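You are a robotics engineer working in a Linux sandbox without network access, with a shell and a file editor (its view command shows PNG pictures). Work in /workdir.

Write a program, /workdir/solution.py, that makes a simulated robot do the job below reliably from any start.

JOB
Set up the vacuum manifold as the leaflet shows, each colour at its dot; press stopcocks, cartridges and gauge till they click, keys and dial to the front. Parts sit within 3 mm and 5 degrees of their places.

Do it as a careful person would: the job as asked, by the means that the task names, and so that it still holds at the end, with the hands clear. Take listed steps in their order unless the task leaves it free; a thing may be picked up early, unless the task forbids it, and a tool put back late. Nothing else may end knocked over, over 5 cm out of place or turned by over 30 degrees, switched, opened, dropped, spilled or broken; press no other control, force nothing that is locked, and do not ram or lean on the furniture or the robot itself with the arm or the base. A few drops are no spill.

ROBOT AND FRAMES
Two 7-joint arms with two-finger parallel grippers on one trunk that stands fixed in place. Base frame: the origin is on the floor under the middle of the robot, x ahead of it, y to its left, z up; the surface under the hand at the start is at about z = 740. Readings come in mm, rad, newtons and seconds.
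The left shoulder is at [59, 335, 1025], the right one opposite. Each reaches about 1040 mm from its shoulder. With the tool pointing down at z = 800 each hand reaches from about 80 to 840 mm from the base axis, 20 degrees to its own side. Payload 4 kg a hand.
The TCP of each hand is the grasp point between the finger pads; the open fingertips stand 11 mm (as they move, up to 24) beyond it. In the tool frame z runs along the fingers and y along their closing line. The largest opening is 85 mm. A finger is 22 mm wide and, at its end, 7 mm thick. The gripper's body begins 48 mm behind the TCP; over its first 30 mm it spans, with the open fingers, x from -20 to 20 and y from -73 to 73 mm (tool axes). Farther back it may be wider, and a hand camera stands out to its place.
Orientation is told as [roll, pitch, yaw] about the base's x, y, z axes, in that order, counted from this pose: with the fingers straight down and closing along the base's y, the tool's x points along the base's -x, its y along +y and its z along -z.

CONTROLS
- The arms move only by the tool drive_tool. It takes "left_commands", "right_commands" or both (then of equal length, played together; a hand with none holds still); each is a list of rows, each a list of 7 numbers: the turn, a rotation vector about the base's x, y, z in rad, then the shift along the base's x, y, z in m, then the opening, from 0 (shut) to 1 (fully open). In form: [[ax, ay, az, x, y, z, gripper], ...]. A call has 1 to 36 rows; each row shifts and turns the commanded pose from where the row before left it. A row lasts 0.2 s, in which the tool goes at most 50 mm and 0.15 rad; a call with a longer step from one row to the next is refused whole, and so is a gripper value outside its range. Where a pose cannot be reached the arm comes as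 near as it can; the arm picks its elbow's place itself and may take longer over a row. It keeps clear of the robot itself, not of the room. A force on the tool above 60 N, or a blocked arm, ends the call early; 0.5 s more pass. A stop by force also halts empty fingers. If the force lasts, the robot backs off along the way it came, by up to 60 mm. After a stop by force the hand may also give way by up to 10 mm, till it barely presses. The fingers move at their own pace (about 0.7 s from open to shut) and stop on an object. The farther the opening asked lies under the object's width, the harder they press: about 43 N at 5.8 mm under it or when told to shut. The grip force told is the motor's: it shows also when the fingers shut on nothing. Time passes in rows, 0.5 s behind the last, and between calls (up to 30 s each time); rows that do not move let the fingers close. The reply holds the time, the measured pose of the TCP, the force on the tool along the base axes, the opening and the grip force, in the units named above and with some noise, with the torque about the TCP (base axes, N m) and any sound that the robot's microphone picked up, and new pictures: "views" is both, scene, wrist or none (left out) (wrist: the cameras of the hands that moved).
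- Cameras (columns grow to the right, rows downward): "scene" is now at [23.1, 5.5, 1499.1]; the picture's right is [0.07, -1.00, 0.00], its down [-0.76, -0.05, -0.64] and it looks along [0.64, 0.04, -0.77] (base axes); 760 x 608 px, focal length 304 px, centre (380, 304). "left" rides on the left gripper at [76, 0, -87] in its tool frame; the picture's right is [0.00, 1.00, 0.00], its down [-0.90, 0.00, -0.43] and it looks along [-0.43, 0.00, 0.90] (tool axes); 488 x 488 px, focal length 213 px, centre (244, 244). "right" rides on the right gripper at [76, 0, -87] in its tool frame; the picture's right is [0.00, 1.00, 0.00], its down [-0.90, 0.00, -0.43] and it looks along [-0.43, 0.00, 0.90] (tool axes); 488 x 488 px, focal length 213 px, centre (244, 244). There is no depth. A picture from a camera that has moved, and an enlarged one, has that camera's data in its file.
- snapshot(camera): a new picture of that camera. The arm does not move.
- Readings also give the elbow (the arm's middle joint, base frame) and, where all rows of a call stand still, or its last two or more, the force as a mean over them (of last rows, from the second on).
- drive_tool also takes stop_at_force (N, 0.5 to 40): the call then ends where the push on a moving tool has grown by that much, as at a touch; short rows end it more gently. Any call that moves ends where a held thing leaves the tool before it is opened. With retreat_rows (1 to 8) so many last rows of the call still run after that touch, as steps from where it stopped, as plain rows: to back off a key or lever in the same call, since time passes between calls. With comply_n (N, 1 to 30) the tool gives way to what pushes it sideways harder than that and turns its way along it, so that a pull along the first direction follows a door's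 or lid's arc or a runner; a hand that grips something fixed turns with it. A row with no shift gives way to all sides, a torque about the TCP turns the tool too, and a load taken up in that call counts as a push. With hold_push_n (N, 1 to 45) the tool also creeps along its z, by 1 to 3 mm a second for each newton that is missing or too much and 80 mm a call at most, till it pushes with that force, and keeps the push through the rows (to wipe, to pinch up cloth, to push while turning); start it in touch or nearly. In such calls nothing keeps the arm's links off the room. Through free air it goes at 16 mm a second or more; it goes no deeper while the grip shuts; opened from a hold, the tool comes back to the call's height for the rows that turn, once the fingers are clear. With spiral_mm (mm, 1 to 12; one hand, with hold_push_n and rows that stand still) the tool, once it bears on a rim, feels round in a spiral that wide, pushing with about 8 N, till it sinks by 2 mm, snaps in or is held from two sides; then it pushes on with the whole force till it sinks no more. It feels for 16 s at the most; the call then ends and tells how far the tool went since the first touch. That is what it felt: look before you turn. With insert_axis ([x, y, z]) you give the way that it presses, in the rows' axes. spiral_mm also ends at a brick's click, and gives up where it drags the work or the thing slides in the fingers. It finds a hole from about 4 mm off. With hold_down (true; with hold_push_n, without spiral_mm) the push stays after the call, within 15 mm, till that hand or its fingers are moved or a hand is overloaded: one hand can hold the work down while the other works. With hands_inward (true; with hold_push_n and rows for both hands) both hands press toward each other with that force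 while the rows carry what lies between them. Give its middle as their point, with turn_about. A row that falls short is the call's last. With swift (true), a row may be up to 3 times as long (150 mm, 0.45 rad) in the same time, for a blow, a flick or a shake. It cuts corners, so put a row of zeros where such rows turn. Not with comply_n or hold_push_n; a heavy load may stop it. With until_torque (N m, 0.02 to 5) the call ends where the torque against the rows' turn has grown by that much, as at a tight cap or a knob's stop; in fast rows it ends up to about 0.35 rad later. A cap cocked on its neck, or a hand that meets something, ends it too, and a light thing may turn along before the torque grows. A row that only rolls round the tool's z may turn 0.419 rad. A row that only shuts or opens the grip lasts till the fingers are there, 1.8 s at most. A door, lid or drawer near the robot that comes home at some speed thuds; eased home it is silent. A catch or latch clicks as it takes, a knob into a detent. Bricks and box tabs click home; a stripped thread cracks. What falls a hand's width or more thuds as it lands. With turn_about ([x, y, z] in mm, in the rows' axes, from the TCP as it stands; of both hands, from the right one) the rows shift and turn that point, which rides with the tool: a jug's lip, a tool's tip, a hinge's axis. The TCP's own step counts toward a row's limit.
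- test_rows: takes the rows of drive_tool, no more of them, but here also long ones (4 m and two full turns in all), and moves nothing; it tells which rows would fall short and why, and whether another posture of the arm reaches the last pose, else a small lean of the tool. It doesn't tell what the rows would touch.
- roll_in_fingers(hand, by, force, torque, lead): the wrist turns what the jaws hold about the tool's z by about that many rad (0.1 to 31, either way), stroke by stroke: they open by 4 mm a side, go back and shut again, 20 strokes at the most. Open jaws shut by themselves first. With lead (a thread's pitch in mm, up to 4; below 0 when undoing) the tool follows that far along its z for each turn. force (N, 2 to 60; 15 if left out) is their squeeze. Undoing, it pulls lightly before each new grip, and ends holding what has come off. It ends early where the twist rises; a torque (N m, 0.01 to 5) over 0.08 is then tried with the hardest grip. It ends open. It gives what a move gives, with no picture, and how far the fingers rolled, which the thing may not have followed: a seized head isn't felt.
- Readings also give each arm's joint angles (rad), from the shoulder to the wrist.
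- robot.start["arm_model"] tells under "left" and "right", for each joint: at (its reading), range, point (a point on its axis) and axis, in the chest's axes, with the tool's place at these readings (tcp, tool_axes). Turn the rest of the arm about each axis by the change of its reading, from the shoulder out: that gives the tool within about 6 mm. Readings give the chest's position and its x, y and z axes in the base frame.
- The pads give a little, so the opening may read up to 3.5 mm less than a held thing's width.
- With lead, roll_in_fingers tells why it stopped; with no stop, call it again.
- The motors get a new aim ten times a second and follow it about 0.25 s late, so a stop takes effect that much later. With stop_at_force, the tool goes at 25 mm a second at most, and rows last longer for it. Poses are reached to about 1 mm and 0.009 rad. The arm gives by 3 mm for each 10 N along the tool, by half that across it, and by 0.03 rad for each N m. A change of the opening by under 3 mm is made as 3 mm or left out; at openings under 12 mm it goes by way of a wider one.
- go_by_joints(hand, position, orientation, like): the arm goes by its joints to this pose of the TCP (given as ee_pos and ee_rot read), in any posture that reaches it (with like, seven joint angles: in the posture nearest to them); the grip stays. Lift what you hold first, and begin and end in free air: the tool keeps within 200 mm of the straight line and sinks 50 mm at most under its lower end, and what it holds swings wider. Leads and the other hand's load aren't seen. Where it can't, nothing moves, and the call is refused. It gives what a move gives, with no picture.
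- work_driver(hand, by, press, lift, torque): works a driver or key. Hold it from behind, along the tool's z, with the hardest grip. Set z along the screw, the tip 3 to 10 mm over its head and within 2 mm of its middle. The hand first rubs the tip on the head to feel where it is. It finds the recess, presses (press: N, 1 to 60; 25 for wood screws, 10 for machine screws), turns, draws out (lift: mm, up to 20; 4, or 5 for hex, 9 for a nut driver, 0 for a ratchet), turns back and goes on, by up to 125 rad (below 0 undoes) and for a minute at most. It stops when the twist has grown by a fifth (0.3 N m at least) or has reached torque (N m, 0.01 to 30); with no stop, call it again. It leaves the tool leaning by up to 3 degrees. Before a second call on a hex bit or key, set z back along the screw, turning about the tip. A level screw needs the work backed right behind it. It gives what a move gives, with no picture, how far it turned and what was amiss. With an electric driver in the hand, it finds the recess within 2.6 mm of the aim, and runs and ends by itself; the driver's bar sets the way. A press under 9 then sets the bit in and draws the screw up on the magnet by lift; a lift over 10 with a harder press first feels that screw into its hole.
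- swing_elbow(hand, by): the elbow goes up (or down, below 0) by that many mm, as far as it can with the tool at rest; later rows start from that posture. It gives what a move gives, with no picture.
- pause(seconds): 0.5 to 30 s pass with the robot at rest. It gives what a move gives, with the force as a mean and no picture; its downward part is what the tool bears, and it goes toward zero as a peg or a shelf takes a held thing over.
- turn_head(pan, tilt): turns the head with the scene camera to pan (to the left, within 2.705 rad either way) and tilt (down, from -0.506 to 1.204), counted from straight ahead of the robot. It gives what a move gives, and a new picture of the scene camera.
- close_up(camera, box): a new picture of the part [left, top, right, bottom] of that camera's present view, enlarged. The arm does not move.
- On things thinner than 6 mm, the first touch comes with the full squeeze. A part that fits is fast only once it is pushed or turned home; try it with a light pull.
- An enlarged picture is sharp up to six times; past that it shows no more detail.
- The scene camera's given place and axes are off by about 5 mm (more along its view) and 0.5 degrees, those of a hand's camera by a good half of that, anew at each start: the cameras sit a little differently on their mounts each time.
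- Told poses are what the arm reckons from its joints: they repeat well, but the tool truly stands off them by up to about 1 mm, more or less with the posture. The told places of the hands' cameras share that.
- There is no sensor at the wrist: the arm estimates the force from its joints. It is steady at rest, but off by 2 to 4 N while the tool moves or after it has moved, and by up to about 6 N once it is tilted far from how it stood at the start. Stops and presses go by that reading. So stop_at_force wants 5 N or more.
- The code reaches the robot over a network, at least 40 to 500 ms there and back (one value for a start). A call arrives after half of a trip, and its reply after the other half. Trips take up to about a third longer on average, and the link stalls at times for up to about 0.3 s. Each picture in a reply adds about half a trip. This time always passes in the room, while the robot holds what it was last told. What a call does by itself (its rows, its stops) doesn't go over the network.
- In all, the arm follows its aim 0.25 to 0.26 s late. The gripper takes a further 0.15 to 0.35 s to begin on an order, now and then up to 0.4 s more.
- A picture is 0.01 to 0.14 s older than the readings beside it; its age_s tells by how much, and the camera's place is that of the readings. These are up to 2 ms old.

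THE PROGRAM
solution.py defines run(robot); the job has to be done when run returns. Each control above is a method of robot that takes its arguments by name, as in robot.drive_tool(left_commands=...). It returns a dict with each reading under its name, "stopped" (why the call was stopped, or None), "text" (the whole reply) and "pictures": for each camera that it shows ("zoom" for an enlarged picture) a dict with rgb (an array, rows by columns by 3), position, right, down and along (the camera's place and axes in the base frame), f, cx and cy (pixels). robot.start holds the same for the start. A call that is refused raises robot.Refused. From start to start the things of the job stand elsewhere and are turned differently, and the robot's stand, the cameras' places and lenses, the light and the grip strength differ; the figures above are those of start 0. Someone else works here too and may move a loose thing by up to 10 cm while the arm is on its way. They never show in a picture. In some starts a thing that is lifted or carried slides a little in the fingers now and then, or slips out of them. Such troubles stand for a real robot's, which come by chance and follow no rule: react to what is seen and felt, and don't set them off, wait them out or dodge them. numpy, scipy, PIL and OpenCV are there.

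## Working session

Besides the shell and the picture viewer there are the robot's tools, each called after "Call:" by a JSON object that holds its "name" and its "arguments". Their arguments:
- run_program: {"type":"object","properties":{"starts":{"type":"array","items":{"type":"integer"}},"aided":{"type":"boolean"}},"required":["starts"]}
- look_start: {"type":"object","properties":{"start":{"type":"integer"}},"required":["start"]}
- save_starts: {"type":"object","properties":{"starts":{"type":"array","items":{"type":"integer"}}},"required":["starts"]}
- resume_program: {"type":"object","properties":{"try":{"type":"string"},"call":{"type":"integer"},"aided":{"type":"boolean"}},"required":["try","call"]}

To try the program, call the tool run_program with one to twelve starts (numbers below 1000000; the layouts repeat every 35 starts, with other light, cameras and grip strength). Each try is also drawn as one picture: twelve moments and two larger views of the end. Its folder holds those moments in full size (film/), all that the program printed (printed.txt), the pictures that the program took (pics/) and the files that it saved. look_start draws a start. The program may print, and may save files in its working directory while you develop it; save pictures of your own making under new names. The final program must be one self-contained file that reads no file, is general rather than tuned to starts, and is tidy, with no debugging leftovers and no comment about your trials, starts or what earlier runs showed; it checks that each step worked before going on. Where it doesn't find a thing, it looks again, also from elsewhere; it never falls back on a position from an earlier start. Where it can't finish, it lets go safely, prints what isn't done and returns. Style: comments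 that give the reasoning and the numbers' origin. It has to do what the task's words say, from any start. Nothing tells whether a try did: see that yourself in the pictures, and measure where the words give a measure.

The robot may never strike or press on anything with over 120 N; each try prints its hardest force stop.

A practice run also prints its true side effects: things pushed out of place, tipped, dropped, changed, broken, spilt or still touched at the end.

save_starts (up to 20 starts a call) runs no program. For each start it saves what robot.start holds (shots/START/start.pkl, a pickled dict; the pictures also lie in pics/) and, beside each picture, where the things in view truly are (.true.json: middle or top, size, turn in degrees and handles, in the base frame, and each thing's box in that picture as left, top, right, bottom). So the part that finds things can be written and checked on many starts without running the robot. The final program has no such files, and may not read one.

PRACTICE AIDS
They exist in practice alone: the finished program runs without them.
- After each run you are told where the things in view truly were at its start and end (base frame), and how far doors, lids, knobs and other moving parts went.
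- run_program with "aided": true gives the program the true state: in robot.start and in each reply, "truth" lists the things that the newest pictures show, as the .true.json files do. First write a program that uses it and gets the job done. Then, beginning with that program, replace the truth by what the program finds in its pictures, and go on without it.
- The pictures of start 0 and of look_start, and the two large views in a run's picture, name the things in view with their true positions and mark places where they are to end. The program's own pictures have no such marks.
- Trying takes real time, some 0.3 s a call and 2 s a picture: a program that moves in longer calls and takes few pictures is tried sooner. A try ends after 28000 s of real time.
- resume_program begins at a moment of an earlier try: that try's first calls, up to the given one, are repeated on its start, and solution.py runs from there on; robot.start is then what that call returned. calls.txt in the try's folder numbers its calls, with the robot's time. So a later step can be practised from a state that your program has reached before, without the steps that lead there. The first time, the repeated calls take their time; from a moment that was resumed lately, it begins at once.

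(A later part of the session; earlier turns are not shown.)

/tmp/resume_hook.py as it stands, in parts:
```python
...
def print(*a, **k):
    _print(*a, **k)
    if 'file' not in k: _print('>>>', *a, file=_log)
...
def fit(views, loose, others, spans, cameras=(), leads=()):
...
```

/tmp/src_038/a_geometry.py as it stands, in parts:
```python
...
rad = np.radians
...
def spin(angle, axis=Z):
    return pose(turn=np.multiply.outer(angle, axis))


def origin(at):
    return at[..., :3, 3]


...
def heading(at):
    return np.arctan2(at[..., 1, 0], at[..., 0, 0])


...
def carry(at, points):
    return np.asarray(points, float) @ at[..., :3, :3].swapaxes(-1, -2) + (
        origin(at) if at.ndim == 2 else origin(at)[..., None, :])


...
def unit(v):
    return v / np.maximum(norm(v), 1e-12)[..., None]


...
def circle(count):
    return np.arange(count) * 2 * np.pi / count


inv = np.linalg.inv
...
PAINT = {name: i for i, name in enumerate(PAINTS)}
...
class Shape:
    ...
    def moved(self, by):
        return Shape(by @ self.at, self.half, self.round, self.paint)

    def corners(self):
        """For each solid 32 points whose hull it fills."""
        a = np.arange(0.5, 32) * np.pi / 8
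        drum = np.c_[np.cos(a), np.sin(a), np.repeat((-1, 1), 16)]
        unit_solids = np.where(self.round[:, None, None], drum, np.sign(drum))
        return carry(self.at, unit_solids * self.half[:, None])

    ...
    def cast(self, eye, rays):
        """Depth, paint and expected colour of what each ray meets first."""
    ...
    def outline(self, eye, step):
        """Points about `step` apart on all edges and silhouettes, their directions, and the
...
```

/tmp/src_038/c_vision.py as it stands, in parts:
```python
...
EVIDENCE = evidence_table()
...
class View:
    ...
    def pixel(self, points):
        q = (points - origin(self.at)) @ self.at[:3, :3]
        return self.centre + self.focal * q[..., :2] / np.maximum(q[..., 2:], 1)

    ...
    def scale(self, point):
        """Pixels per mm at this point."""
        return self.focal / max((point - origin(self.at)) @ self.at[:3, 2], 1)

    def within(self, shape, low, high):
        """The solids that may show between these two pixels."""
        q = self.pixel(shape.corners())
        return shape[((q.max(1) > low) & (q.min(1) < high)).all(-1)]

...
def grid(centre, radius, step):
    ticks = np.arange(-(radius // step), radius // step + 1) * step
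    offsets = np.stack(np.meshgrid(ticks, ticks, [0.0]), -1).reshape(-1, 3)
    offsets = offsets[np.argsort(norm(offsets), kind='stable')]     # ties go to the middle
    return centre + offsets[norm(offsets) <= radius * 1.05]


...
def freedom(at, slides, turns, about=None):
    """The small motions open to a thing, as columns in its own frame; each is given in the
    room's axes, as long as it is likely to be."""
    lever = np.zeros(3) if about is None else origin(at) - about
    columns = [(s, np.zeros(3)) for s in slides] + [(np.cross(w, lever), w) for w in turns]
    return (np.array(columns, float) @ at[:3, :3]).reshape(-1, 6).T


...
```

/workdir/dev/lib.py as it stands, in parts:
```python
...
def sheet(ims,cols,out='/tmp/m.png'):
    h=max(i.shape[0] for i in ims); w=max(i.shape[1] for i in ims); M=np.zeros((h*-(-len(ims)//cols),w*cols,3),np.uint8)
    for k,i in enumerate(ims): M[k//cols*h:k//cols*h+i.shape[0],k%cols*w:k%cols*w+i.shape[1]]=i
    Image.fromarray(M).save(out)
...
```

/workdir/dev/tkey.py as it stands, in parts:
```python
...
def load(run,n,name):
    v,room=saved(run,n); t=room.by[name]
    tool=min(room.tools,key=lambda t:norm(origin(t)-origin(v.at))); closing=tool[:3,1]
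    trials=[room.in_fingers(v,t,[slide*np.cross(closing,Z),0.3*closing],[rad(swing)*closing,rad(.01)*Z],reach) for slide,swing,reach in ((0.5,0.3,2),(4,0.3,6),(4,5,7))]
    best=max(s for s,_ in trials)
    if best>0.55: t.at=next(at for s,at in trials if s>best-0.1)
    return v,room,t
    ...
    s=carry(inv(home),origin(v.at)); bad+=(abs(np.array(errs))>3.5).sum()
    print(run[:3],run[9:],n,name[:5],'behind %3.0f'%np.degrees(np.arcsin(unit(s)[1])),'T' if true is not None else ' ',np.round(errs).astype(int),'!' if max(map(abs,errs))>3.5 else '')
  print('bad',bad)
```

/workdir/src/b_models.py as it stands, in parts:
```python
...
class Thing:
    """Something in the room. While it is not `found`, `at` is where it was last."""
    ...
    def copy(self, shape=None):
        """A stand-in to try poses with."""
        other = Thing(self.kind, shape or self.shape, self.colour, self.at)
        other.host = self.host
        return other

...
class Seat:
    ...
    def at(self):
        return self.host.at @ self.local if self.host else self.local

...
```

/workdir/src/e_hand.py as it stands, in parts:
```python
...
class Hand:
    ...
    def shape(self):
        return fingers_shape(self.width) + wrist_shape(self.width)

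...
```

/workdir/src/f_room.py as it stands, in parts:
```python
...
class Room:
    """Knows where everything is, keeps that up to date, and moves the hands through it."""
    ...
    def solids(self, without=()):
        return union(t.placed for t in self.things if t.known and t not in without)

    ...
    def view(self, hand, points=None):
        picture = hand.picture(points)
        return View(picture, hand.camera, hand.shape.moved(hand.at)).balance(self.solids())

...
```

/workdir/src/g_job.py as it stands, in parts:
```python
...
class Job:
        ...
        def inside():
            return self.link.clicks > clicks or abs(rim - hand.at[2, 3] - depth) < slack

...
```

```bash
cd /workdir; sed -n 261,520p src/g_job.py; cat dev/debug.py
```

```text
            if self.sight(hand, seat) and norm(origin(seat.at) - origin(before)) < 8:
                return
        raise Trouble(f'the place of the {thing.name} keeps moving')

    def on_rim(self, hand, seat, aside=0):
        """The tool's pose when the part just touches its seat's mouth."""
        thing = hand.load
        offset = ENTRY[thing.kind] * Z * bool(seat.host) + aside * seat.at[:3, 1]
        return pose(offset) @ seat.nearest(thing.at) @ inv(hand.hold)

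    def feel(self, hand, seat, aside):
        """Sets the part on the rim beside its seat's mouth. That tells how far it has slid down
        in the fingers, which the camera sees poorly. Tells whether the rim was there."""
        tool = self.on_rim(hand, seat, aside)
        hand.settle(raised(tool, hand.at[2, 3] - tool[2, 3]), tries=2)
        hand.sink(tool[2, 3])
        slide = hand.at[2, 3] - tool[2, 3]
        met = -3 < slide < 15
        if met:
            # Nothing slides up by itself; a lower touch is the mouth's taper.
            hand.hold = inv(hand.at) @ raised(hand.at @ hand.hold, -max(slide, -1))
        return met

    def follow(self, hand, view):
        """Measures the part in the hand, whose height has been felt. It may also have slid
        sideways along the pads, swung about their closing line or rolled; each is believed only
        where it fits clearly better. Tells whether the part sits about as was thought."""
        thing, closing = hand.load, hand.at[:3, 1]
        if not view.shows(thing):
            return True
        trials = [self.room.in_fingers(view, thing, [slide * np.cross(closing, Z), 0.3 * closing],
                                       [rad(swing) * closing, rad(2 * hand.rolls) * Z], reach)
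                  for slide, swing, reach in ((0.5, 0.3, 2), (4, 0.3, 6), (4, 5, 7))]
        before, best = thing.at, max(share for share, _ in trials)
        if best > 0.55:
            thing.at = next(at for share, at in trials if share > best - 0.1)
        if thing.kind == 'stopcock':
            # Once it has clicked it can't be turned. The pads let the key roll by 25 degrees.
            thing.at = self.room.find_key(view, thing, thing.at, rad(32))
        change, hand.hold = inv(before) @ thing.at, inv(hand.at) @ thing.at
        return norm(origin(change)) < 3 and tilt(change) < rad(2) and abs(heading(change)) < rad(4)

    def line_up(self, hand, seat):
        """Brings the part to just over its seat's mouth, with its place in the hand made sure."""
        # 5.5 mm aside, a tip is 4 mm from both the mouth and the outside of the narrowest rim.
        for aside in (5.5, -5.5, 5.5):
            self.approach(hand, seat, aside)
            clicks, met = self.link.clicks, self.feel(hand, seat, aside)
            if self.link.clicks > clicks:
                return      # it was off by as much, and has gone in
            hand.shift(max(self.on_rim(hand, seat)[2, 3] - hand.at[2, 3] + 4, 4) * Z, 4)
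            view = self.sight(hand, seat)
            if view and self.follow(hand, view) and met:
                return
        raise Trouble(f'the {hand.load.name} does not meet the rim of its place')

    def enter(self, hand, seat):
        """Lowers the part into its seat, and feels round where it catches on the rim."""
        thing, firm, clicks = hand.load, hand.style.firm, self.link.clicks
        tool, entry = self.on_rim(hand, seat), ENTRY[thing.kind]
        rim = tool[2, 3]
        # A tight tip sticks up to 2 mm short of where its catch begins; too deep, it is outside.
        depth, slack = (entry - PUSH_FITS[thing.kind], 2.2) if seat.clicks else (entry + 0.5, 2.5)

        def inside():
            return self.link.clicks > clicks or abs(rim - hand.at[2, 3] - depth) < slack

        # In a weak grip the part would swing if its tip were dragged over the rim, so it is set
        # down at one spot after another.
        for offset in grid(3 * Z, 3.3, 1.5):
            hand.settle(pose(offset) @ tool)
            free = hand.force
            hand.sink(rim - entry)
            if firm or hand.at[2, 3] < rim - 0.5:
                break
            hand.shift(3 * Z)
        if not inside():
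            hand.wiggle(1.5 if firm else 2.5)
        if firm and not inside():
            hand.shift((0, 0, 0), hold_push_n=10, spiral_mm=4, insert_axis=[0, 0, -1])
            hand.unload(free)
            hand.sink(rim - entry)
        if not inside():
            # A wedged tip would lift the plate, so it is shaken free while that is still in its seat.
            hand.wiggle(2, rise=4)
            hand.shift((entry + 2) * Z, 4)
            raise Trouble(f'the {thing.name} does not go in')
        if seat.clicks and self.link.clicks == clicks:
            # The pads slip at about 30 N, and a part in a weak grip tips over much sooner.
            hand.press(free, 26 if firm else 12, rim - entry - 3, origin(hand.at))

    def place(self, hand, seat):
        """Puts the part in, pressed as hard as the grip allows, and lets go."""
        thing, clicks = hand.load, self.link.clicks
        if not seat.host:
            self.approach(hand, seat, 0)
            hand.sink(self.on_rim(hand, seat)[2, 3])
        else:
            self.line_up(hand, seat)
            if self.link.clicks == clicks:
                self.enter(hand, seat)
        if seat.clicks and self.link.clicks > clicks:
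            self.clicked.add(thing)
        hand.load, thing.host, thing.at = None, seat.host, seat.nearest(thing.at)
        if thing.kind == 'chamber' and seat.host:
            thing.at = seat.at      # it is the same both ways round; the plate's seat is not
        hand.grip(hand.style.widths[1])
        hand.shift(max(self.room.clear_height(hand, self.room.heights(hand), hand.at), 10) * Z, 12)

    def push_home(self, thing, seat, at):
        """Draws the top of a part that stands at this pose over its seat with the fingertips, and
        presses till it clicks. A push fit has enough play to lean by 7 degrees even after that."""
        room, lean = self.room, carry(at, thing.height * Z) - carry(seat.at, thing.height * Z)
        plan = min((best_plan(hand, room.heights(hand, [thing]), None, seat.at[None], pokes(thing))
                    for hand in room.hands), key=lambda plan: plan.cost + plan.hand.resting)
        if np.isinf(plan.cost):
            raise Trouble(f'there is no way to press on the {thing.name}')
        hand = plan.hand
        room.travel(hand, raised(seat.at @ plan.grasp, 20), plan.grip.widths[0])
        if not room.track(room.view(hand, around(thing, margin=40)), seat.frame, 5):
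            raise Trouble(f'the {seat.frame.name} is not where it was')
        tool = seat.at @ plan.grasp
        hand.settle(pose(lean + 8 * Z) @ tool)
        free, clicks = hand.force, self.link.clicks
        hand.sink(tool[2, 3] + lean[2])
        if self.link.clicks == clicks:      # push fits take 45 N at the most
            hand.press(free, 15 if thing in self.clicked else 50, tool[2, 3] - 4, origin(tool))
        hand.shift(20 * Z, 10)
        if self.link.clicks > clicks:
            self.clicked.add(thing)

    # ---- checking

    def check(self, thing, seat):
        """Measures how the part sits, if need be from a second side. Gives its error as a share
        of the job's 3 mm and 5 degrees, and its pose; the error is infinite if it doesn't show."""
        room, best = self.room, (np.inf, None)
        for twists in ((-60, 0, 60), (-100, 100)):
            hand = room.look_at(thing, twists=twists)
            view = room.view(hand, around(thing))
            if not room.track(view, seat.frame, 5):
                self.glance(hand, seat.frame, hand.at)
                continue
            share, at = room.in_seat(view, thing, fast=thing in self.clicked or not seat.clicks)
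            if share > SURE_EDGES:
                if thing.kind == 'stopcock':
                    at = room.find_key(view, thing, at, rad(32))
                miss = inv(seat.nearest(at)) @ at
                angle = tilt(miss) if thing.kind in ROUND else norm(rotvec(miss))
                # The height shows poorly through glass; it has been felt, or told by the click.
                error = max(norm(origin(miss) * (1, 1, 0.4)) / 3, angle / rad(5))
                if error < best[0]:
                    best = error, at
            if best[0] < 1:
                break
        return best

    def secure(self, thing, seat):
        """Makes sure that a part which has been put in sits right and fast. One that doesn't is
        left marked as loose, to be put in anew, unless it has clicked and can't be moved."""
        error, at = self.check(thing, seat)
        for _ in range(3):
            if at is None or not seat.clicks:
                break
            miss = inv(seat.at) @ at
            facing = thing.kind in ROUND or abs(heading(miss)) < rad(4)
            if not (tilt(miss) > rad(2.5) if thing in self.clicked else facing):
                break
            self.push_home(thing, seat, at)
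            error, at = self.check(thing, seat)
        if thing in self.clicked or (error < 1 and not seat.clicks):
            return error < 1
        thing.host, thing.found, thing.at = None, at is not None, thing.at if at is None else at
        raise Trouble(f'the {thing.name} does not sit right')

    # ---- the whole

    def install(self, thing, seat, may_wait=False):
        """Gets a part into its place, starting from wherever each mishap leaves it."""
        room, misses = self.room, 0
        for _ in range(ATTEMPTS):
            with carrying_on():
                if room.missing():
                    room.survey()
                if thing.host is not seat.host and not room.holder(thing):
                    misses = 0
                    if not self.pick(thing, seat):
                        if may_wait:
                            return
                        if thing.host or not thing.small:
                            break
                        self.shove(thing)
                if room.holder(thing):
                    # After two misses the part is stood in its rack and taken anew, to get a better
                    # hold; if it won't go in there either, it is put on the table.
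                    misses += 1
                    if misses > 4:
                        self.set_down(room.holder(thing), self.as_held(thing))
                    else:
                        plan, bound = self.plan(thing, seat, doubt=50 * (misses > 2))
                        self.place(plan.hand, bound)
                if thing.host is seat.host:
                    if self.secure(thing, seat):
                        self.done.add(thing)
                    return
        raise Trouble(f'gave up on the {thing.name}')

    def work(self):
        self.prepare()
        for step in self.steps:
            # A part that can't be got at waits till the others of its step are out of its way.
            for thing in self.sequence(step):
                self.install(thing, step[thing], may_wait=True)
            for thing, seat in step.items():
                if thing.host is not seat.host:
                    self.install(thing, seat)
        # The plate only lies on the chamber, and all the pressing was done on it.
        plate = self.room.plate
        if self.check(plate, self.steps[2][plate])[0] > 1:
            self.done.discard(plate)

    def set_down(self, hand, seats):
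        """Puts what the hand holds in the best of these places. It may topple there."""
        thing = hand.load
        plan = self.choose(thing, seats) if seats else None
        if not plan or np.isinf(plan.cost):
            raise Trouble(f'there is no place for the {thing.name}')
        self.place(hand, seats[plan.goal if len(seats) > 1 else 0])
        thing.found = False

    def wind_up(self):
        """Frees the hands and clears them away, and tells what isn't done."""
        for hand, places in itertools.product(self.room.hands, (self.stands, self.as_held)):
            if hand.load:
                with carrying_on():
                    self.set_down(hand, places(hand.load))
        for hand in self.room.hands:
            with carrying_on():
                self.room.travel(hand, hand.rest)
        left = [thing.name for step in self.steps for thing in step if thing not in self.done]
        print('not done: ' + ', '.join(left) if left else 'the manifold is set up')


def run(robot):
    job = Job(robot)
    with carrying_on():
        job.work()
    job.wind_up()


# ---- development hooks
import pickle, time, os, traceback
np.set_printoptions(precision=2, suppress=True, linewidth=220)
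_log = open('log.txt', 'w', buffering=1)
_n = [0]
def L(*a): print(*a, file=_log)
_print = print
def print(*a, **k):
    _print(*a, **k)
    if 'file' not in k: _print('>>>', *a, file=_log)
_call = Link.__call__
_truth = []
def _true(t):
    if not _truth: return ''
    things = _truth[0].get('things', _truth[0]) if isinstance(_truth[0], dict) else _truth[0]
    for u in things:
        w = u['name'].split()
        if w[-1] == t.kind and (t.colour is None or w[0] == t.colour):
            e = t.middle - u['centre']
            return f"| err {e.round(1)} yaw {0 if t.kind in ROUND else np.degrees(wrapped(heading(t.at) - rad(u['yaw']))):.0f} tilt {np.degrees(tilt(t.at)):.0f}/{u['tilt']}"
    return ''
def _logged(self, control, **k):
    _n[0] += 1
    r = _call(self, control, **k)
    side = k.get('hand') or ('left' if 'left_commands' in k else 'right' if 'right_commands' in k else None)
    if side:
        rows = np.array(k.get(side + '_commands', [[0] * 7]))
        extra = [l for l in r['text'].split('\n') if l and not l.startswith(('left', 'right', 'chest', 'head', 'clock'))]
        L(_n[0], f"t{r['clock']:.0f}", side[0], control[:5], len(rows), (rows[:, 3:6].sum(0) * 1000).round(1), 'at', (np.array(r[side + '_ee_pos']) + (_room[0].hands[side == 'right'].bias if _room else 0)).round(1).tolist(), 'F', r[side + '_contact_force'], 'w', r[side + '_grip_width'], r[side + '_grip_force'], *( ['q', r[side + '_joint angles']] if len(rows) > 12 else []), *(['ELBOW', r['right_elbow'][1]] if r['right_elbow'][1] < -380 else []), *extra)
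    else: L(_n[0], control, k)
    if 'truth' in r and r.get('pictures'): _truth[:] = [r['truth']]
    return r
Link.__call__ = _logged
_fit = fit
os.makedirs('ov', exist_ok=True)
_k = [0]
def fit(views, loose, others, spans, cameras=(), leads=()):
    before = {t: t.at for t in loose}
    q = _fit(views, loose, others, spans, cameras, leads)
    for t in loose:
        L('   fit', t.name, f'q{q[t]:.2f}', 'd', (origin(t.at) - origin(before[t])).round(1), np.degrees(rotvec(t.at @ inv(before[t]))).round(1), 'at', origin(t.at).round(1), np.degrees(heading(t.at)).round(1), _true(t))
    for c in cameras: L('   mount', origin(c.mount), np.degrees(rotvec(c.mount)))
    if len(views) == 1:
        v = views[0]
        if not hasattr(v, 'canvas'): v.canvas = np.clip(v.rgb[..., ::-1], 0, 255).astype(np.uint8).copy(); v.number = _n[0]
        for t in loose:
            P = carry(t.at, edges(v, t, others, 3).points)
            for p in v.pixel(P): cv2.circle(v.canvas, tuple(np.round(p).astype(int).tolist()), 1, (255, 0, 255) if q[t] > SURE_EDGES else (0, 0, 255), -1)
        cv2.imwrite(f'ov/{v.number:03d}.jpg', v.canvas)
    return q
_vinit, _balance, _rinit = View.__init__, View.balance, Room.__init__
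_room = []
def _ri(self, link): _rinit(self, link); _room.append(self)
def _vi(self, picture, camera, blind): _vinit(self, picture, camera, blind); self.picture = picture
def _bal(self, scene):
    _balance(self, scene)
    self.canvas = np.clip(self.rgb[..., ::-1], 0, 255).astype(np.uint8).copy(); self.number = _n[0]
    cv2.imwrite(f'ov/{self.number:03d}.jpg', self.canvas)
    room = _room[0]
    pickle.dump(dict(picture=dict(self.picture, rgb=cv2.imencode('.jpg', self.picture['rgb'], [cv2.IMWRITE_JPEG_QUALITY, 97, cv2.IMWRITE_JPEG_SAMPLING_FACTOR, cv2.IMWRITE_JPEG_SAMPLING_FACTOR_444])[1]), mount=self.camera.mount, gain=self.camera.gain, blind=self.blind.fields(),
                     things=[(t.at if t.found else None, room.things.index(t.host) if t.host else None) for t in room.things], tools=[h.at for h in room.hands], table=room.table), open(f'ov/{self.number:03d}.pkl', 'wb'))
    return self
View.__init__, View.balance, Room.__init__ = _vi, _bal, _ri
_search = search
def search(view, labels, thing, stances, places, step):
    s, at = _search(view, labels, thing, stances, places, step)
    L('   search', thing.name, len(places), f'{s:.2f}', origin(at).round(1))
    return s, at
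def _wrap(cls, name):
    f = getattr(cls, name)
    def g(self, *a, **k):
        L(f'== {name}', *[x.name if isinstance(x, Thing) else x.side for x in a if isinstance(x, (Thing, Hand))], f'cpu{time.process_time():.0f}')
        r = f(self, *a, **k)
        if name == 'check': L('   check', round(r[0], 2))
        if name == 'plan' and np.isfinite(r[0].cost): L('   plan', r[0].hand.side, f'cost {r[0].cost:.1f} width {r[0].grip.widths} spot {r[0].grip.spot} lean {np.degrees(tilt(r[0].grasp @ DOWN)):.0f}', 'direct' if r[1] is a[1] else f'relay {origin(r[1].at).round()} tilt {np.degrees(tilt(r[1].at)):.0f}')
        return r
    setattr(cls, name, g)
for _c, _names in ((Job, 'install pick plan shove approach feel enter push_home check'), (Hand, 'press wiggle'), (Room, 'survey calibrate find_fallen')):
    for _name in _names.split(): _wrap(_c, _name)
_on_rim = Job.on_rim
def _rim(self, hand, seat, aside=0):
    t = _on_rim(self, hand, seat, aside); L('   rim', origin(t).round(1)); return t
Job.on_rim = _rim
_run = run
def run(robot):
    try: _run(robot)
    except Exception: print(traceback.format_exc())
```

```bash
cd /workdir; sed -i 's/at \\\[\.\*\\\] (\\S+) /at \\[[^\\]]*\\] (\\S+) /' dev/tkey.py; grep -n "re.match" dev/tkey.py; cat dev/lib.py; time python3 dev/tkey.py
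```

```text
7:            ms=[re.match(r'   fit (\w+ stopcock) q(\d\.\d+).*at \[[^\]]*\] (\S+) ',x) for x in L[i:i+3]]
import sys,glob
sys.path.insert(0,'/workdir/dev')
for f in sorted(glob.glob('/workdir/src/*.py')): exec(compile(open(f).read(),f,'exec'))
from PIL import Image
np.set_printoptions(precision=2,suppress=True,linewidth=200)
def toolpose(r,h): return pose(r[h+'_ee_pos'],Rotation.from_euler('xyz',r[h+'_ee_rot']).as_rotvec())@spin(np.pi,Y)
def handshape(r,h): w=r[h+'_grip_width']; return (fingers_shape(w)+wrist_shape(w)).moved(toolpose(r,h))
LAB=RGB.copy(); LAB[PAINT['glass']]=(0,255,255); LAB[PAINT['grey']]=(150,150,200); LAB[PAINT['any']]=(255,0,255); LAB[PAINT['white']]=255; LAB[PAINT['black']]=0
def drawn(view,things,scale=1,others=None):
    im=cv2.resize(np.clip(view.rgb,0,255).astype(np.uint8),None,fx=scale,fy=scale,interpolation=cv2.INTER_CUBIC)
    for t in things:
        if not t.known: continue
        rest=union([view.blind]+[u.placed for u in things if u is not t and u.known])
        P=carry(t.at,edges(view,t,rest,3).points)
        for p in view.pixel(P): cv2.circle(im,tuple(np.round((p+.5)*scale-.5).astype(int)),1,(255,0,255),-1)
    return im
def sheet(ims,cols,out='/tmp/m.png'):
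    h=max(i.shape[0] for i in ims); w=max(i.shape[1] for i in ims); M=np.zeros((h*-(-len(ims)//cols),w*cols,3),np.uint8)
    for k,i in enumerate(ims): M[k//cols*h:k//cols*h+i.shape[0],k%cols*w:k%cols*w+i.shape[1]]=i
    Image.fromarray(M).save(out)
def saved(run,n):
    "the view and the room as they were at call n of a run"
    import pickle
    d=pickle.load(open(glob.glob(f'/workdir/runs/{run}*/ov/{n:03d}.pkl')[0],'rb'))
    class Rb: Refused=Exception; start=pickle.load(open('/workdir/shots/0/start.pkl','rb'))
    room=Room(Link(Rb)); cam=Camera(3,.3); cam.mount,cam.gain=d['mount'],d['gain']
    for t,(at,h) in zip(room.things,d['things']): t.found=at is not None and at[2,3]>0; t.at=np.eye(4) if at is None else at; t.host=None if h is None else room.things[h]
    room.tools=d['tools']; room.table=d.get('table',np.array([(170,-540),(960,800.)])); room.by={t.name:t for t in room.things}
    return View(dict(d['picture'],rgb=cv2.imdecode(d['picture']['rgb'],1)),cam,Shape(*d['blind'])).balance(room.solids()),room
040 3 219 red s behind  33 T [ -1  -1  -1  -1  -1 -20  20] !
040 3 243 green behind  32 T [  0   1   0 -11   1   1   1] !
040 3 276 yello behind  33 T [ 0  0 -1 -1  0  0  0] 
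040 3 304 black behind  32   [0 0 0 0 0 1 1] 
040 3 333 blue  behind   7 T [  0  -6   6 -11  11 -20  20] !
040 3 355 blue  behind  33 T [  0   0  -1  -1   0 -20  20] !
040 7 228 red s behind  19 T [0 0 0 0 0 0 0] 
040 7 254 green behind  25 T [0 0 0 0 0 0 0] 
040 7 278 yello behind  32 T [  0   1   0 -11   1   1   1] !
040 7 300 yello behind -32 T [  0  -6   5 -11  11 -20  20] !
040 7 330 black behind -38   [  0  -6   6 -11  11 -20  20] !
040 7 355 blue  behind   1 T [  0  -6   6 -11  11 -20  20] !
040 7 375 blue  behind -31 T [  0  -1   6 -11  11 -20  20] !
040 8 226 red s behind  32 T [ 1  1 -2 -2  1  1  1] 
040 8 253 green behind  32 T [ 1  1 -2 -2  1  1  1] 
040 8 283 yello behind  32 T [  1   1   6 -11   1   1   1] !
040 8 311 black behind  32   [ 0  0  0 -3  0 -3 -3] 
040 8 343 blue  behind   0 T [-1  0 -1 -1  3 -1 -1] 
040 8 379 blue  behind  32 T [ 0  0  0 -3  0 -3 -3] 
041 10 234 red s behind  32 T [0 1 0 0 1 1 1] 
041 10 270 green behind  31 T [1 1 0 0 1 1 1] 
041 10 297 yello behind  24 T [0 0 0 0 0 0 0] 
041 10 342 black behind  31   [0 0 0 0 0 1 1] 
041 10 373 blue  behind  -0 T [0 2 6 7 8 6 6] !
041 10 396 blue  behind  31 T [1 1 1 1 1 1 1] 
041 2 247 red s behind -56 T [  0  -6   6 -11  11 -20  20] !
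041 2 273 green behind  24 T [-1 -1 -1 -1 -1 -1 -1] 
041 2 300 yello behind -55 T [ -1  -6   6 -11  11 -20  20] !
041 2 333 black behind -56   [  0   0   0 -11   0 -20  20] !
041 2 363 blue  behind   7 T [  0  -6   3 -11  11   2   2] !
041 2 384 blue  behind -25 T [  0  -6   6 -11  11 -20  20] !
041 2 408 blue  behind -25 T [  0  -4   6 -11  11 -20  20] !
041 3 251 red s behind  32 T [-1  0 -1 -1  0 -1 -1] 
041 3 274 green behind  33 T [-2 -3 -3 -3 -3 -3 -3] 
041 3 279 green behind  31 T [  1  -4  -2  -2  -4 -20  20] !
041 3 326 yello behind  32 T [0 0 0 0 0 0 0] 
041 3 353 black behind  33   [0 0 0 0 0 0 0] 
041 3 385 blue  behind   7 T [  0  -6   6 -11  11 -20  20] !
041 3 408 blue  behind  32 T [  0   0  -1  -1   0 -20  20] !
041 4 257 red s behind  32 T [-1 -1 -1 -2 11 -2 -2] !
041 4 286 green behind  33 T [  0   0   0   0   0 -20  20] !
041 4 321 yello behind  25 T [-1 -1 -1 -2 -1 -2 -2] 
041 4 358 black behind  26   [0 0 0 0 0 0 0] 
041 4 390 blue  behind   6 T [  0  -6   6 -11  11 -20  20] !
041 4 417 blue  behind  33 T [ -1   0  -1  -1   0 -20  20] !
041 6 218 red s behind  32 T [  1   1   6 -11   1   1   1] !
041 6 248 green behind  31 T [1 1 1 0 1 1 1] 
041 6 275 yello behind  31 T [ 0  0 -1 -1  0  0  0] 
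041 6 297 yello behind  31 T [ 0  0 -1 -1  0 -1 -1] 
041 6 331 black behind  24   [  0   0   0   0   0 -20  20] !
041 6 363 blue  behind   6 T [  0  -6   6 -11  11 -20  20] !
041 6 389 blue  behind  32 T [  1   1   1 -11   1   1   1] !
038 17 220 red s behind  25 T [  0   0   0 -11   0   0   0] !
038 17 247 green behind  32 T [ 0  0  0 -3  0 -3 -3] 
038 17 293 yello behind  32 T [  1   1   0 -11   1   1   1] !
038 17 319 black behind  25   [  0   0   0 -11   0   0   0] !
038 17 343 blue  behind  -1 T [0 1 4 4 2 3 3] !
038 17 365 blue  behind -32 T [  3  -6   4 -11  12 -20  20] !
038 7 226 red s behind  19 T [0 0 0 0 0 0 0] 
038 7 257 green behind  25 T [  0   0   0 -11   0   0   0] !
038 7 290 yello behind  31 T [  0   0  -1  -1   0 -20  20] !
038 7 312 yello behind -31 T [  0  -6   6 -11   0 -20  20] !
038 7 337 black behind -38   [0 2 6 2 2 1 1] !
038 7 362 blue  behind   2 T [  0  -6   6 -11  11 -20  20] !
038 7 380 blue  behind -31 T [0 0 1 1 1 1 1] 
038 9 262 red s behind  24 T [0 0 0 0 0 0 0] 
038 9 294 green behind  23 T [ 0  0 -1 -1 -1 -1 -1] 
038 9 321 yello behind  32 T [1 1 1 1 1 1 1] 
038 9 344 yello behind  23 T [0 0 0 0 0 0 0] 
038 9 375 black behind  24   [0 0 0 0 0 0 0] 
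038 9 403 blue  behind  -1 T [0 7 4 4 8 8 8] !
038 9 426 blue  behind  24 T [  0   0   0   0   0 -20  20] !
bad 140
real	0m34.506s
user	0m34.208s
sys	0m0.395s
```

```bash
cd /workdir; cat > /tmp/k1.py <<'E'
import sys; sys.path.insert(0,'/workdir/dev'); import tkey; from lib import *
cs=[('040_start3',219,'red'),('040_start3',333,'blue'),('040_start7',300,'yellow'),('040_start7',330,'black'),('040_start7',355,'blue'),('040_start7',375,'blue'),('041_start2',247,'red'),('041_start2',333,'black'),('041_start6',218,'red'),('041_start6',331,'black'),('041_start10',373,'blue'),('040_start7',228,'red')]
ims=[]
for run,n,c in cs:
    v,room,t=tkey.load(run,n,c+' stopcock')
    P=t.shape[-2:].moved(t.at).corners().reshape(-1,3); q=v.pixel(P); m=v.pixel(t.middle).astype(int)
    im=np.clip(v.rgb,0,255).astype(np.uint8).copy()
    for p in v.pixel(t.shape[-2:-1].moved(t.at).outline(origin(v.at),1.5)[0]): cv2.circle(im,tuple(np.round(p).astype(int).tolist()),0,(255,0,255),-1)
    r=int(24*v.scale(t.middle)); im=cv2.resize(cv2.getRectSubPix(im,(2*r,2*r),tuple(map(float,m))),(380,380),interpolation=cv2.INTER_CUBIC); ims.append(im)
    print(run,n,round(v.scale(t.middle),1), np.degrees(np.arccos(-unit(t.middle-origin(v.at))[2])).round())
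sheet(ims,4)
E
python3 /tmp/k1.py
```

```text
040_start3 219 4.8 38.0
040_start3 333 3.3 31.0
040_start7 300 4.9 33.0
040_start7 330 4.9 40.0
040_start7 355 3.3 32.0
040_start7 375 4.9 33.0
041_start2 247 5.1 60.0
041_start2 333 5.1 60.0
041_start6 218 4.9 37.0
041_start6 331 4.9 29.0
041_start10 373 2.7 62.0
040_start7 228 4.7 23.0
```

View /tmp/m.png

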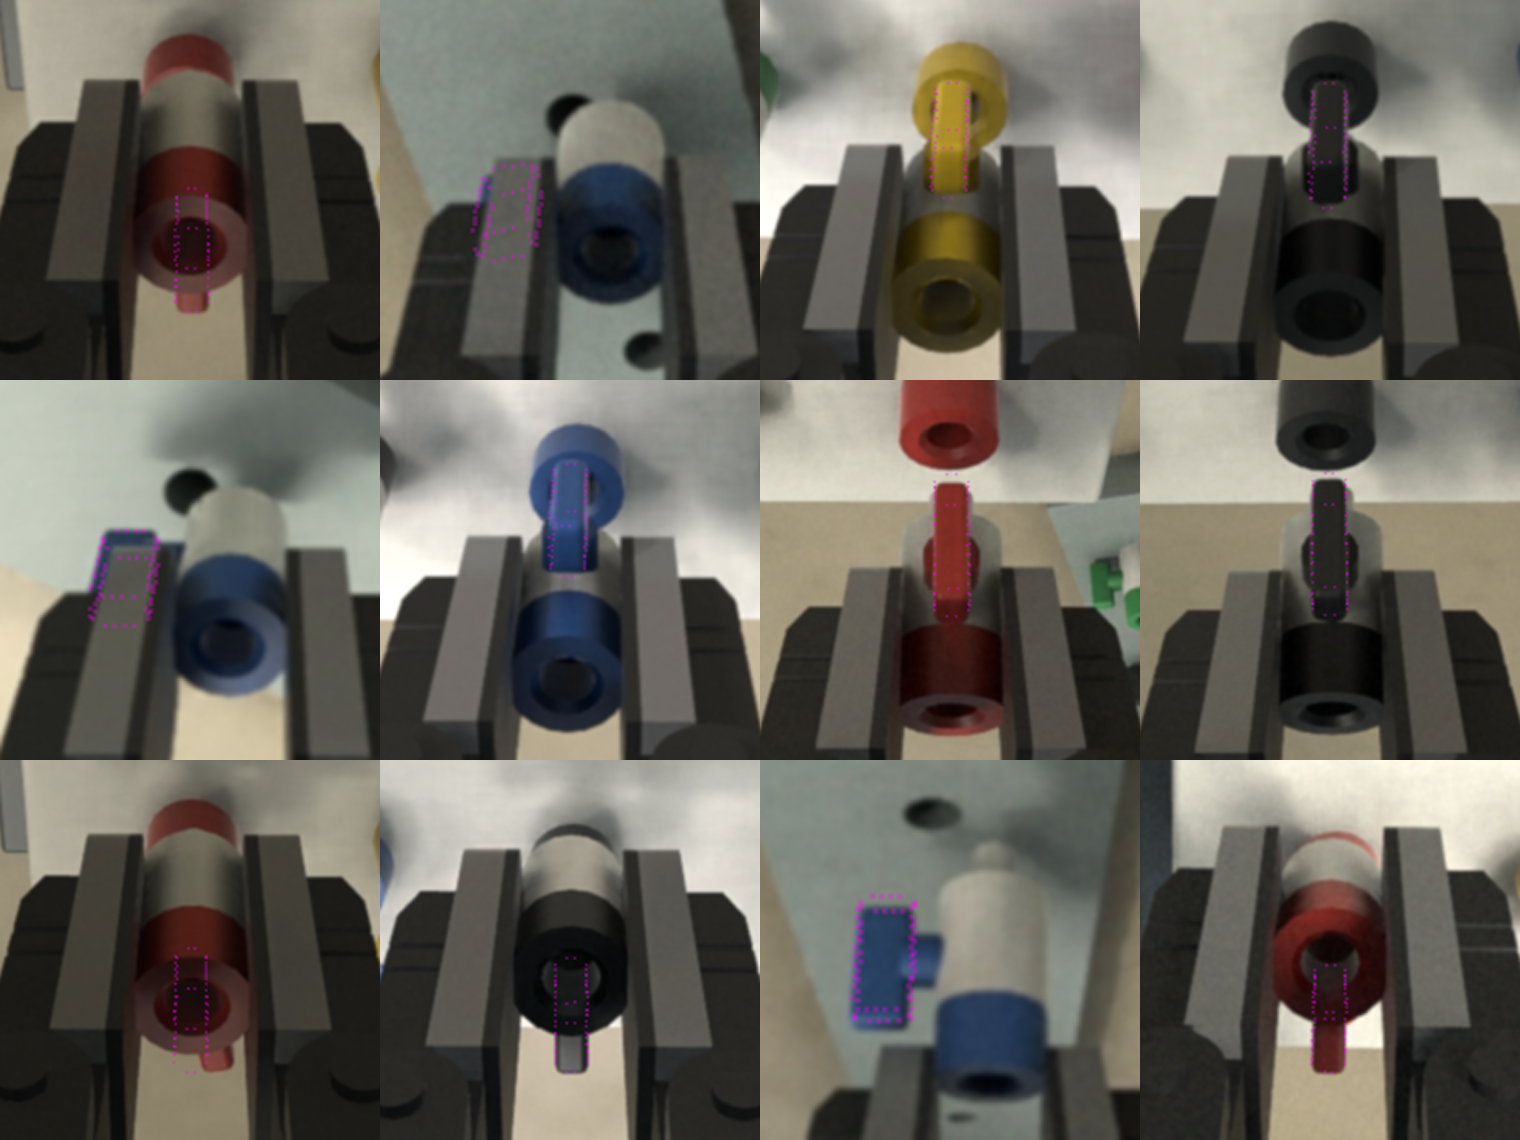

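```bash
cd /workdir; cat > /tmp/p1.py <<'E'
def find_key(self, view, stopcock, at, within):
    eye, middle = origin(view.at), carry(at, 17 * Z)
    q = view.pixel(middle) + grid(0 * Z, 21, 0.4)[:, :2] * view.scale(middle)
    q = np.rint(q[view.inside(q)]).astype(int)
    rays, label = view.rays(q), view.labels[q[:, 1], q[:, 0]]
    others = self.solids([stopcock]) + view.blind + stopcock.shape[:-2].moved(at)
    depth, paint, _ = view.within(others, q.min(0), q.max(0)).cast(eye, rays)
    worth = EVIDENCE[PAINT[stopcock.colour], label] - EVIDENCE[paint, label]
    turns = np.arange(-within, within + 0.01, rad(1))
    areas = np.array([worth[stopcock.shape[-2:].moved(at @ spin(turn)).cast(eye, rays)[0] < depth].sum() for turn in turns]) * 0.08
    self.areas = areas
    return at @ spin(turns[(areas - 0.05 * np.minimum(np.degrees(abs(turns)), 20)).argmax()])
Room.find_key = find_key
E
time python3 dev/tkey.py /tmp/p1.py
```

```text
040 3 219 red s behind  33 T [0 0 0 0 0 0 0] 
040 3 243 green behind  32 T [ 0 -1  3 -1  3 -1  3] 
040 3 276 yello behind  33 T [0 0 0 0 0 0 0] 
040 3 304 black behind  32   [ 0  0  1  0  1  1 20] !
040 3 333 blue  behind   7 T [ 1  1  6  1 11  1 20] !
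040 3 355 blue  behind  33 T [ 0 -1  1 -1  1 -1  1] 
040 7 228 red s behind  19 T [0 0 0 0 0 0 0] 
040 7 254 green behind  25 T [-1 -1 -1 -1 -1 -1 -1] 
040 7 278 yello behind  32 T [0 0 1 0 1 0 1] 
040 7 300 yello behind -32 T [2 2 2 2 2 2 2] 
040 7 330 black behind -38   [2 2 2 2 2 2 2] 
040 7 355 blue  behind   1 T [32 23 37 20 42  8 23] !
040 7 375 blue  behind -31 T [3 3 3 3 3 3 3] 
040 8 226 red s behind  32 T [2 2 2 2 2 2 2] 
040 8 253 green behind  32 T [1 1 1 1 1 1 1] 
040 8 283 yello behind  32 T [1 1 1 1 1 1 1] 
040 8 311 black behind  32   [ 0 -1  0 -1  0 -1  0] 
040 8 343 blue  behind   0 T [15 15 15 15 15 12 20] !
040 8 379 blue  behind  32 T [0 0 1 0 1 0 1] 
041 10 234 red s behind  32 T [1 1 1 1 1 1 1] 
041 10 270 green behind  31 T [ 0 -1  2 -1  2 -1  2] 
041 10 297 yello behind  24 T [-1 -1 -1 -1 -1 -1 -1] 
041 10 342 black behind  31   [0 0 0 0 0 0 0] 
041 10 373 blue  behind  -0 T [5 5 5 5 5 5 5] !
041 10 396 blue  behind  31 T [0 0 2 0 2 0 2] 
041 2 247 red s behind -56 T [-1 -1 -1 -1 -1 -1 -1] 
041 2 273 green behind  24 T [-2 -2 -2 -2 -2 -2 -2] 
041 2 300 yello behind -55 T [0 0 0 0 0 0 0] 
041 2 333 black behind -56   [0 0 0 0 0 0 0] 
041 2 363 blue  behind   7 T [-13 -13 -13 -13 -21 -20 -12] !
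041 2 384 blue  behind -25 T [-1 -1 -1 -1 -1 -1 -1] 
041 2 408 blue  behind -25 T [3 3 3 3 3 3 3] 
041 3 251 red s behind  32 T [-1 -1 -1 -1 -1 -1 -1] 
041 3 274 green behind  33 T [ 0 -2  2 -2  2 -2  2] 
041 3 279 green behind  31 T [ 0 -3  2 -3  2 -3  2] 
041 3 326 yello behind  32 T [0 0 0 0 0 0 0] 
041 3 353 black behind  33   [ 0 -1  1 -1  1 -1  1] 
041 3 385 blue  behind   7 T [ 0 -3  6 -3 11 -3 20] !
041 3 408 blue  behind  32 T [ 0 -1  2 -1  2 -1  2] 
041 4 257 red s behind  32 T [-1 -1 -1 -1 -1 -1 -1] 
041 4 286 green behind  33 T [ 0 -2  1 -2  1 -2  1] 
041 4 321 yello behind  25 T [-1 -1 -1 -1 -1 -1 -1] 
041 4 358 black behind  26   [0 0 1 0 1 0 1] 
041 4 390 blue  behind   6 T [ 0 -3  6 -3 11  5 20] !
041 4 417 blue  behind  33 T [ 0 -1  2 -1  2 -1  2] 
041 6 218 red s behind  32 T [0 0 0 0 0 0 0] 
041 6 248 green behind  31 T [0 0 2 0 2 0 2] 
041 6 275 yello behind  31 T [1 1 1 1 1 1 1] 
041 6 297 yello behind  31 T [0 0 0 0 0 0 0] 
041 6 331 black behind  24   [0 0 0 0 0 0 0] 
041 6 363 blue  behind   6 T [  0  -6   2 -11   2 -20   2] !
041 6 389 blue  behind  32 T [0 0 2 0 2 0 2] 
038 17 220 red s behind  25 T [0 0 0 0 0 0 0] 
038 17 247 green behind  32 T [ 0 -1  0 -1  0 -1  0] 
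038 17 293 yello behind  32 T [1 1 1 1 1 1 1] 
038 17 319 black behind  25   [1 1 1 1 1 1 1] 
038 17 343 blue  behind  -1 T [4 4 4 4 4 4 4] !
038 17 365 blue  behind -32 T [1 1 4 1 4 1 4] !
038 7 226 red s behind  19 T [-1 -1 -1 -1 -1 -1 -1] 
038 7 257 green behind  25 T [ 0 -1  1 -1  1 -1  1] 
038 7 290 yello behind  31 T [0 0 1 0 1 1 1] 
038 7 312 yello behind -31 T [3 3 3 3 3 3 3] 
038 7 337 black behind -38   [3 3 3 3 3 3 3] 
038 7 362 blue  behind   2 T [ 2  2  3  2  3  2 51] !
038 7 380 blue  behind -31 T [3 3 3 3 3 3 3] 
038 9 262 red s behind  24 T [0 0 0 0 0 0 0] 
038 9 294 green behind  23 T [ 0 -2  0 -2  0 -2  0] 
038 9 321 yello behind  32 T [0 0 1 0 1 0 1] 
038 9 344 yello behind  23 T [1 1 1 1 1 1 1] 
038 9 375 black behind  24   [0 0 0 0 0 0 0] 
038 9 403 blue  behind  -1 T [3 3 3 3 3 3 3] 
038 9 426 blue  behind  24 T [ 0 -1  1 -1  1 -1  1] 
bad 53
real	1m55.771s
user	1m53.780s
sys	0m1.694s
```

```bash
cd /workdir; cat > /tmp/p1.py <<'E'
def find_key(self, view, stopcock, at, within):
    eye, middle, key = origin(view.at), carry(at, 17 * Z), Thing('key', stopcock.shape[-2:])
    others = self.solids([stopcock]) + stopcock.shape[:-2].moved(at)
    q = view.pixel(middle) + grid(0 * Z, 21, 0.5)[:, :2] * view.scale(middle)
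    q = np.rint(q[view.inside(q)]).astype(int)
    rays, label = view.rays(q), view.labels[q[:, 1], q[:, 0]]
    depth, paint, _ = view.within(others + view.blind, q.min(0), q.max(0)).cast(eye, rays)
    worth = (EVIDENCE[PAINT[stopcock.colour], label] - EVIDENCE[paint, label]) / 8
    turns = np.arange(-within, within + 0.01, rad(2))
    areas = np.array([worth[key.shape.moved(at @ spin(turn)).cast(eye, rays)[0] < depth].sum() for turn in turns])
    best = (areas - np.minimum(abs(turns), 0.4)).argmax()
    self.info = areas.max()
    if areas[best] < 1.5: return at
    key.at = at @ spin(turns[best])
    span = int(np.clip(0.9 * view.scale(middle), 3, 30))
    fit([view], {key: freedom(key.at, 0.2 * np.eye(3), [rad(2) * at[:3, 2]])}, others, (span, 3))
    return at @ spin(heading(inv(at) @ key.at))
Room.find_key = find_key
E
sed -i "s/np.round(errs).astype(int),/np.round(errs).astype(int),round(getattr(room,'info',0),1),/" dev/tkey.py
time python3 dev/tkey.py /tmp/p1.py
```

```text
040 3 219 red s behind  33 T [ 0  0  0 -1 -1  0  0] 9.5 
040 3 243 green behind  32 T [1 1 4 0 1 1 4] 4.5 !
040 3 276 yello behind  33 T [0 0 0 0 0 0 0] 10.0 
040 3 304 black behind  32   [0 0 0 0 0 0 0] 4.9 
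040 3 333 blue  behind   7 T [  0  -6   6 -11  11 -20  20] 0.0 !
040 3 355 blue  behind  33 T [0 0 0 0 0 0 0] 6.8 
040 7 228 red s behind  19 T [0 0 0 0 0 0 0] 19.0 
040 7 254 green behind  25 T [0 0 0 0 0 0 0] 13.5 
040 7 278 yello behind  32 T [1 1 1 1 1 1 1] 10.8 
040 7 300 yello behind -32 T [2 2 2 1 1 2 2] 47.1 
040 7 330 black behind -38   [3 3 3 3 3 3 3] 54.5 
040 7 355 blue  behind   1 T [  0  -6   6 -11  11 -20  20] 0.7 !
040 7 375 blue  behind -31 T [3 3 3 2 2 3 3] 45.2 
040 8 226 red s behind  32 T [1 1 1 1 1 1 1] 9.5 
040 8 253 green behind  32 T [1 1 1 1 1 1 1] 9.2 
040 8 283 yello behind  32 T [1 1 1 1 1 1 1] 9.2 
040 8 311 black behind  32   [0 0 0 0 0 0 0] 9.3 
040 8 343 blue  behind   0 T [  0  -6   6 -11  11 -20  20] 0.0 !
040 8 379 blue  behind  32 T [0 0 0 0 0 0 0] 8.8 
041 10 234 red s behind  32 T [0 0 0 0 0 0 0] 7.8 
041 10 270 green behind  31 T [1 0 1 0 1 0 1] 3.0 
041 10 297 yello behind  24 T [0 0 0 0 0 0 0] 13.0 
041 10 342 black behind  31   [0 0 0 0 0 0 0] 5.1 
041 10 373 blue  behind  -0 T [8 8 8 7 7 8 8] 99.8 !
041 10 396 blue  behind  31 T [1 1 1 1 1 1 1] 3.5 
041 2 247 red s behind -56 T [-1 -1 -1 -1 -1 -1 -1] 68.8 
041 2 273 green behind  24 T [-1 -1 -1 -1 -1 -1 -1] 14.8 
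041 2 300 yello behind -55 T [-1 -1 -1  0  0 -1 -1] 67.9 
041 2 333 black behind -56   [0 0 0 0 0 0 0] 66.6 
041 2 363 blue  behind   7 T [  0  -6   6 -11  11 -20  20] -0.2 !
041 2 384 blue  behind -25 T [-1 -1 -1  0  0 -1 -1] 53.7 
041 2 408 blue  behind -25 T [4 4 4 4 4 4 4] 37.6 !
041 3 251 red s behind  32 T [-1 -1 -1 -1  0 -1 -1] 9.0 
041 3 274 green behind  33 T [-2 -3  1 -3  1 -3  1] 6.8 
041 3 279 green behind  31 T [ 0 -3  1 -3  1 -3  1] 1.5 
041 3 326 yello behind  32 T [0 0 0 0 0 0 0] 10.0 
041 3 353 black behind  33   [0 0 0 0 0 0 0] 4.9 
041 3 385 blue  behind   7 T [  0  -6   6 -11  11 -20  20] 0.0 !
041 3 408 blue  behind  32 T [0 0 0 0 0 0 0] 5.0 
041 4 257 red s behind  32 T [-1 -1 -1 -1 -1 -1 -1] 9.5 
041 4 286 green behind  33 T [0 0 0 0 0 0 0] 4.0 
041 4 321 yello behind  25 T [-1 -1 -1 -1 -1 -1 -1] 11.5 
041 4 358 black behind  26   [0 0 0 0 0 0 0] 7.5 
041 4 390 blue  behind   6 T [  0  -6   6 -11  11 -20  20] 0.0 !
041 4 417 blue  behind  33 T [0 0 0 0 0 0 0] 5.0 
041 6 218 red s behind  32 T [1 1 1 1 1 1 1] 10.5 
041 6 248 green behind  31 T [1 1 1 1 1 1 1] 7.8 
041 6 275 yello behind  31 T [0 0 0 0 0 0 0] 12.5 
041 6 297 yello behind  31 T [0 0 0 0 0 0 0] 9.8 
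041 6 331 black behind  24   [0 0 0 0 0 0 0] 10.0 
041 6 363 blue  behind   6 T [  0  -6   6 -11  11 -20  20] 0.0 !
041 6 389 blue  behind  32 T [1 1 1 1 1 1 1] 7.2 
038 17 220 red s behind  25 T [0 0 0 0 0 0 0] 17.5 
038 17 247 green behind  32 T [0 0 0 0 0 0 0] 8.8 
038 17 293 yello behind  32 T [1 1 1 1 1 1 1] 10.2 
038 17 319 black behind  25   [0 0 0 0 0 0 0] 13.8 
038 17 343 blue  behind  -1 T [3 3 3 2 2 3 3] 6.0 
038 17 365 blue  behind -32 T [-3 -3 -3 -3 -3 -3 -3] 44.4 
038 7 226 red s behind  19 T [0 0 0 0 0 0 0] 15.2 
038 7 257 green behind  25 T [0 0 0 0 0 0 0] 14.0 
038 7 290 yello behind  31 T [0 0 0 0 0 0 0] 10.0 
038 7 312 yello behind -31 T [1 1 1 2 2 1 1] 47.1 
038 7 337 black behind -38   [0 0 0 3 3 0 0] 55.2 
038 7 362 blue  behind   2 T [  0  -6   6 -11  11 -20  20] 0.4 !
038 7 380 blue  behind -31 T [2 2 2 2 2 2 2] 45.0 
038 9 262 red s behind  24 T [0 0 0 0 0 0 0] 17.5 
038 9 294 green behind  23 T [-1 -1 -1 -1 -1 -1 -1] 5.8 
038 9 321 yello behind  32 T [1 1 1 1 1 1 1] 9.2 
038 9 344 yello behind  23 T [0 0 0 0 0 0 0] 15.5 
038 9 375 black behind  24   [0 0 0 0 0 0 0] 11.7 
038 9 403 blue  behind  -1 T [1 1 1 2 2 1 1] 7.6 
038 9 426 blue  behind  24 T [0 0 0 0 0 0 0] 5.1 
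bad 64
real	0m55.225s
user	0m54.147s
sys	0m1.070s
```

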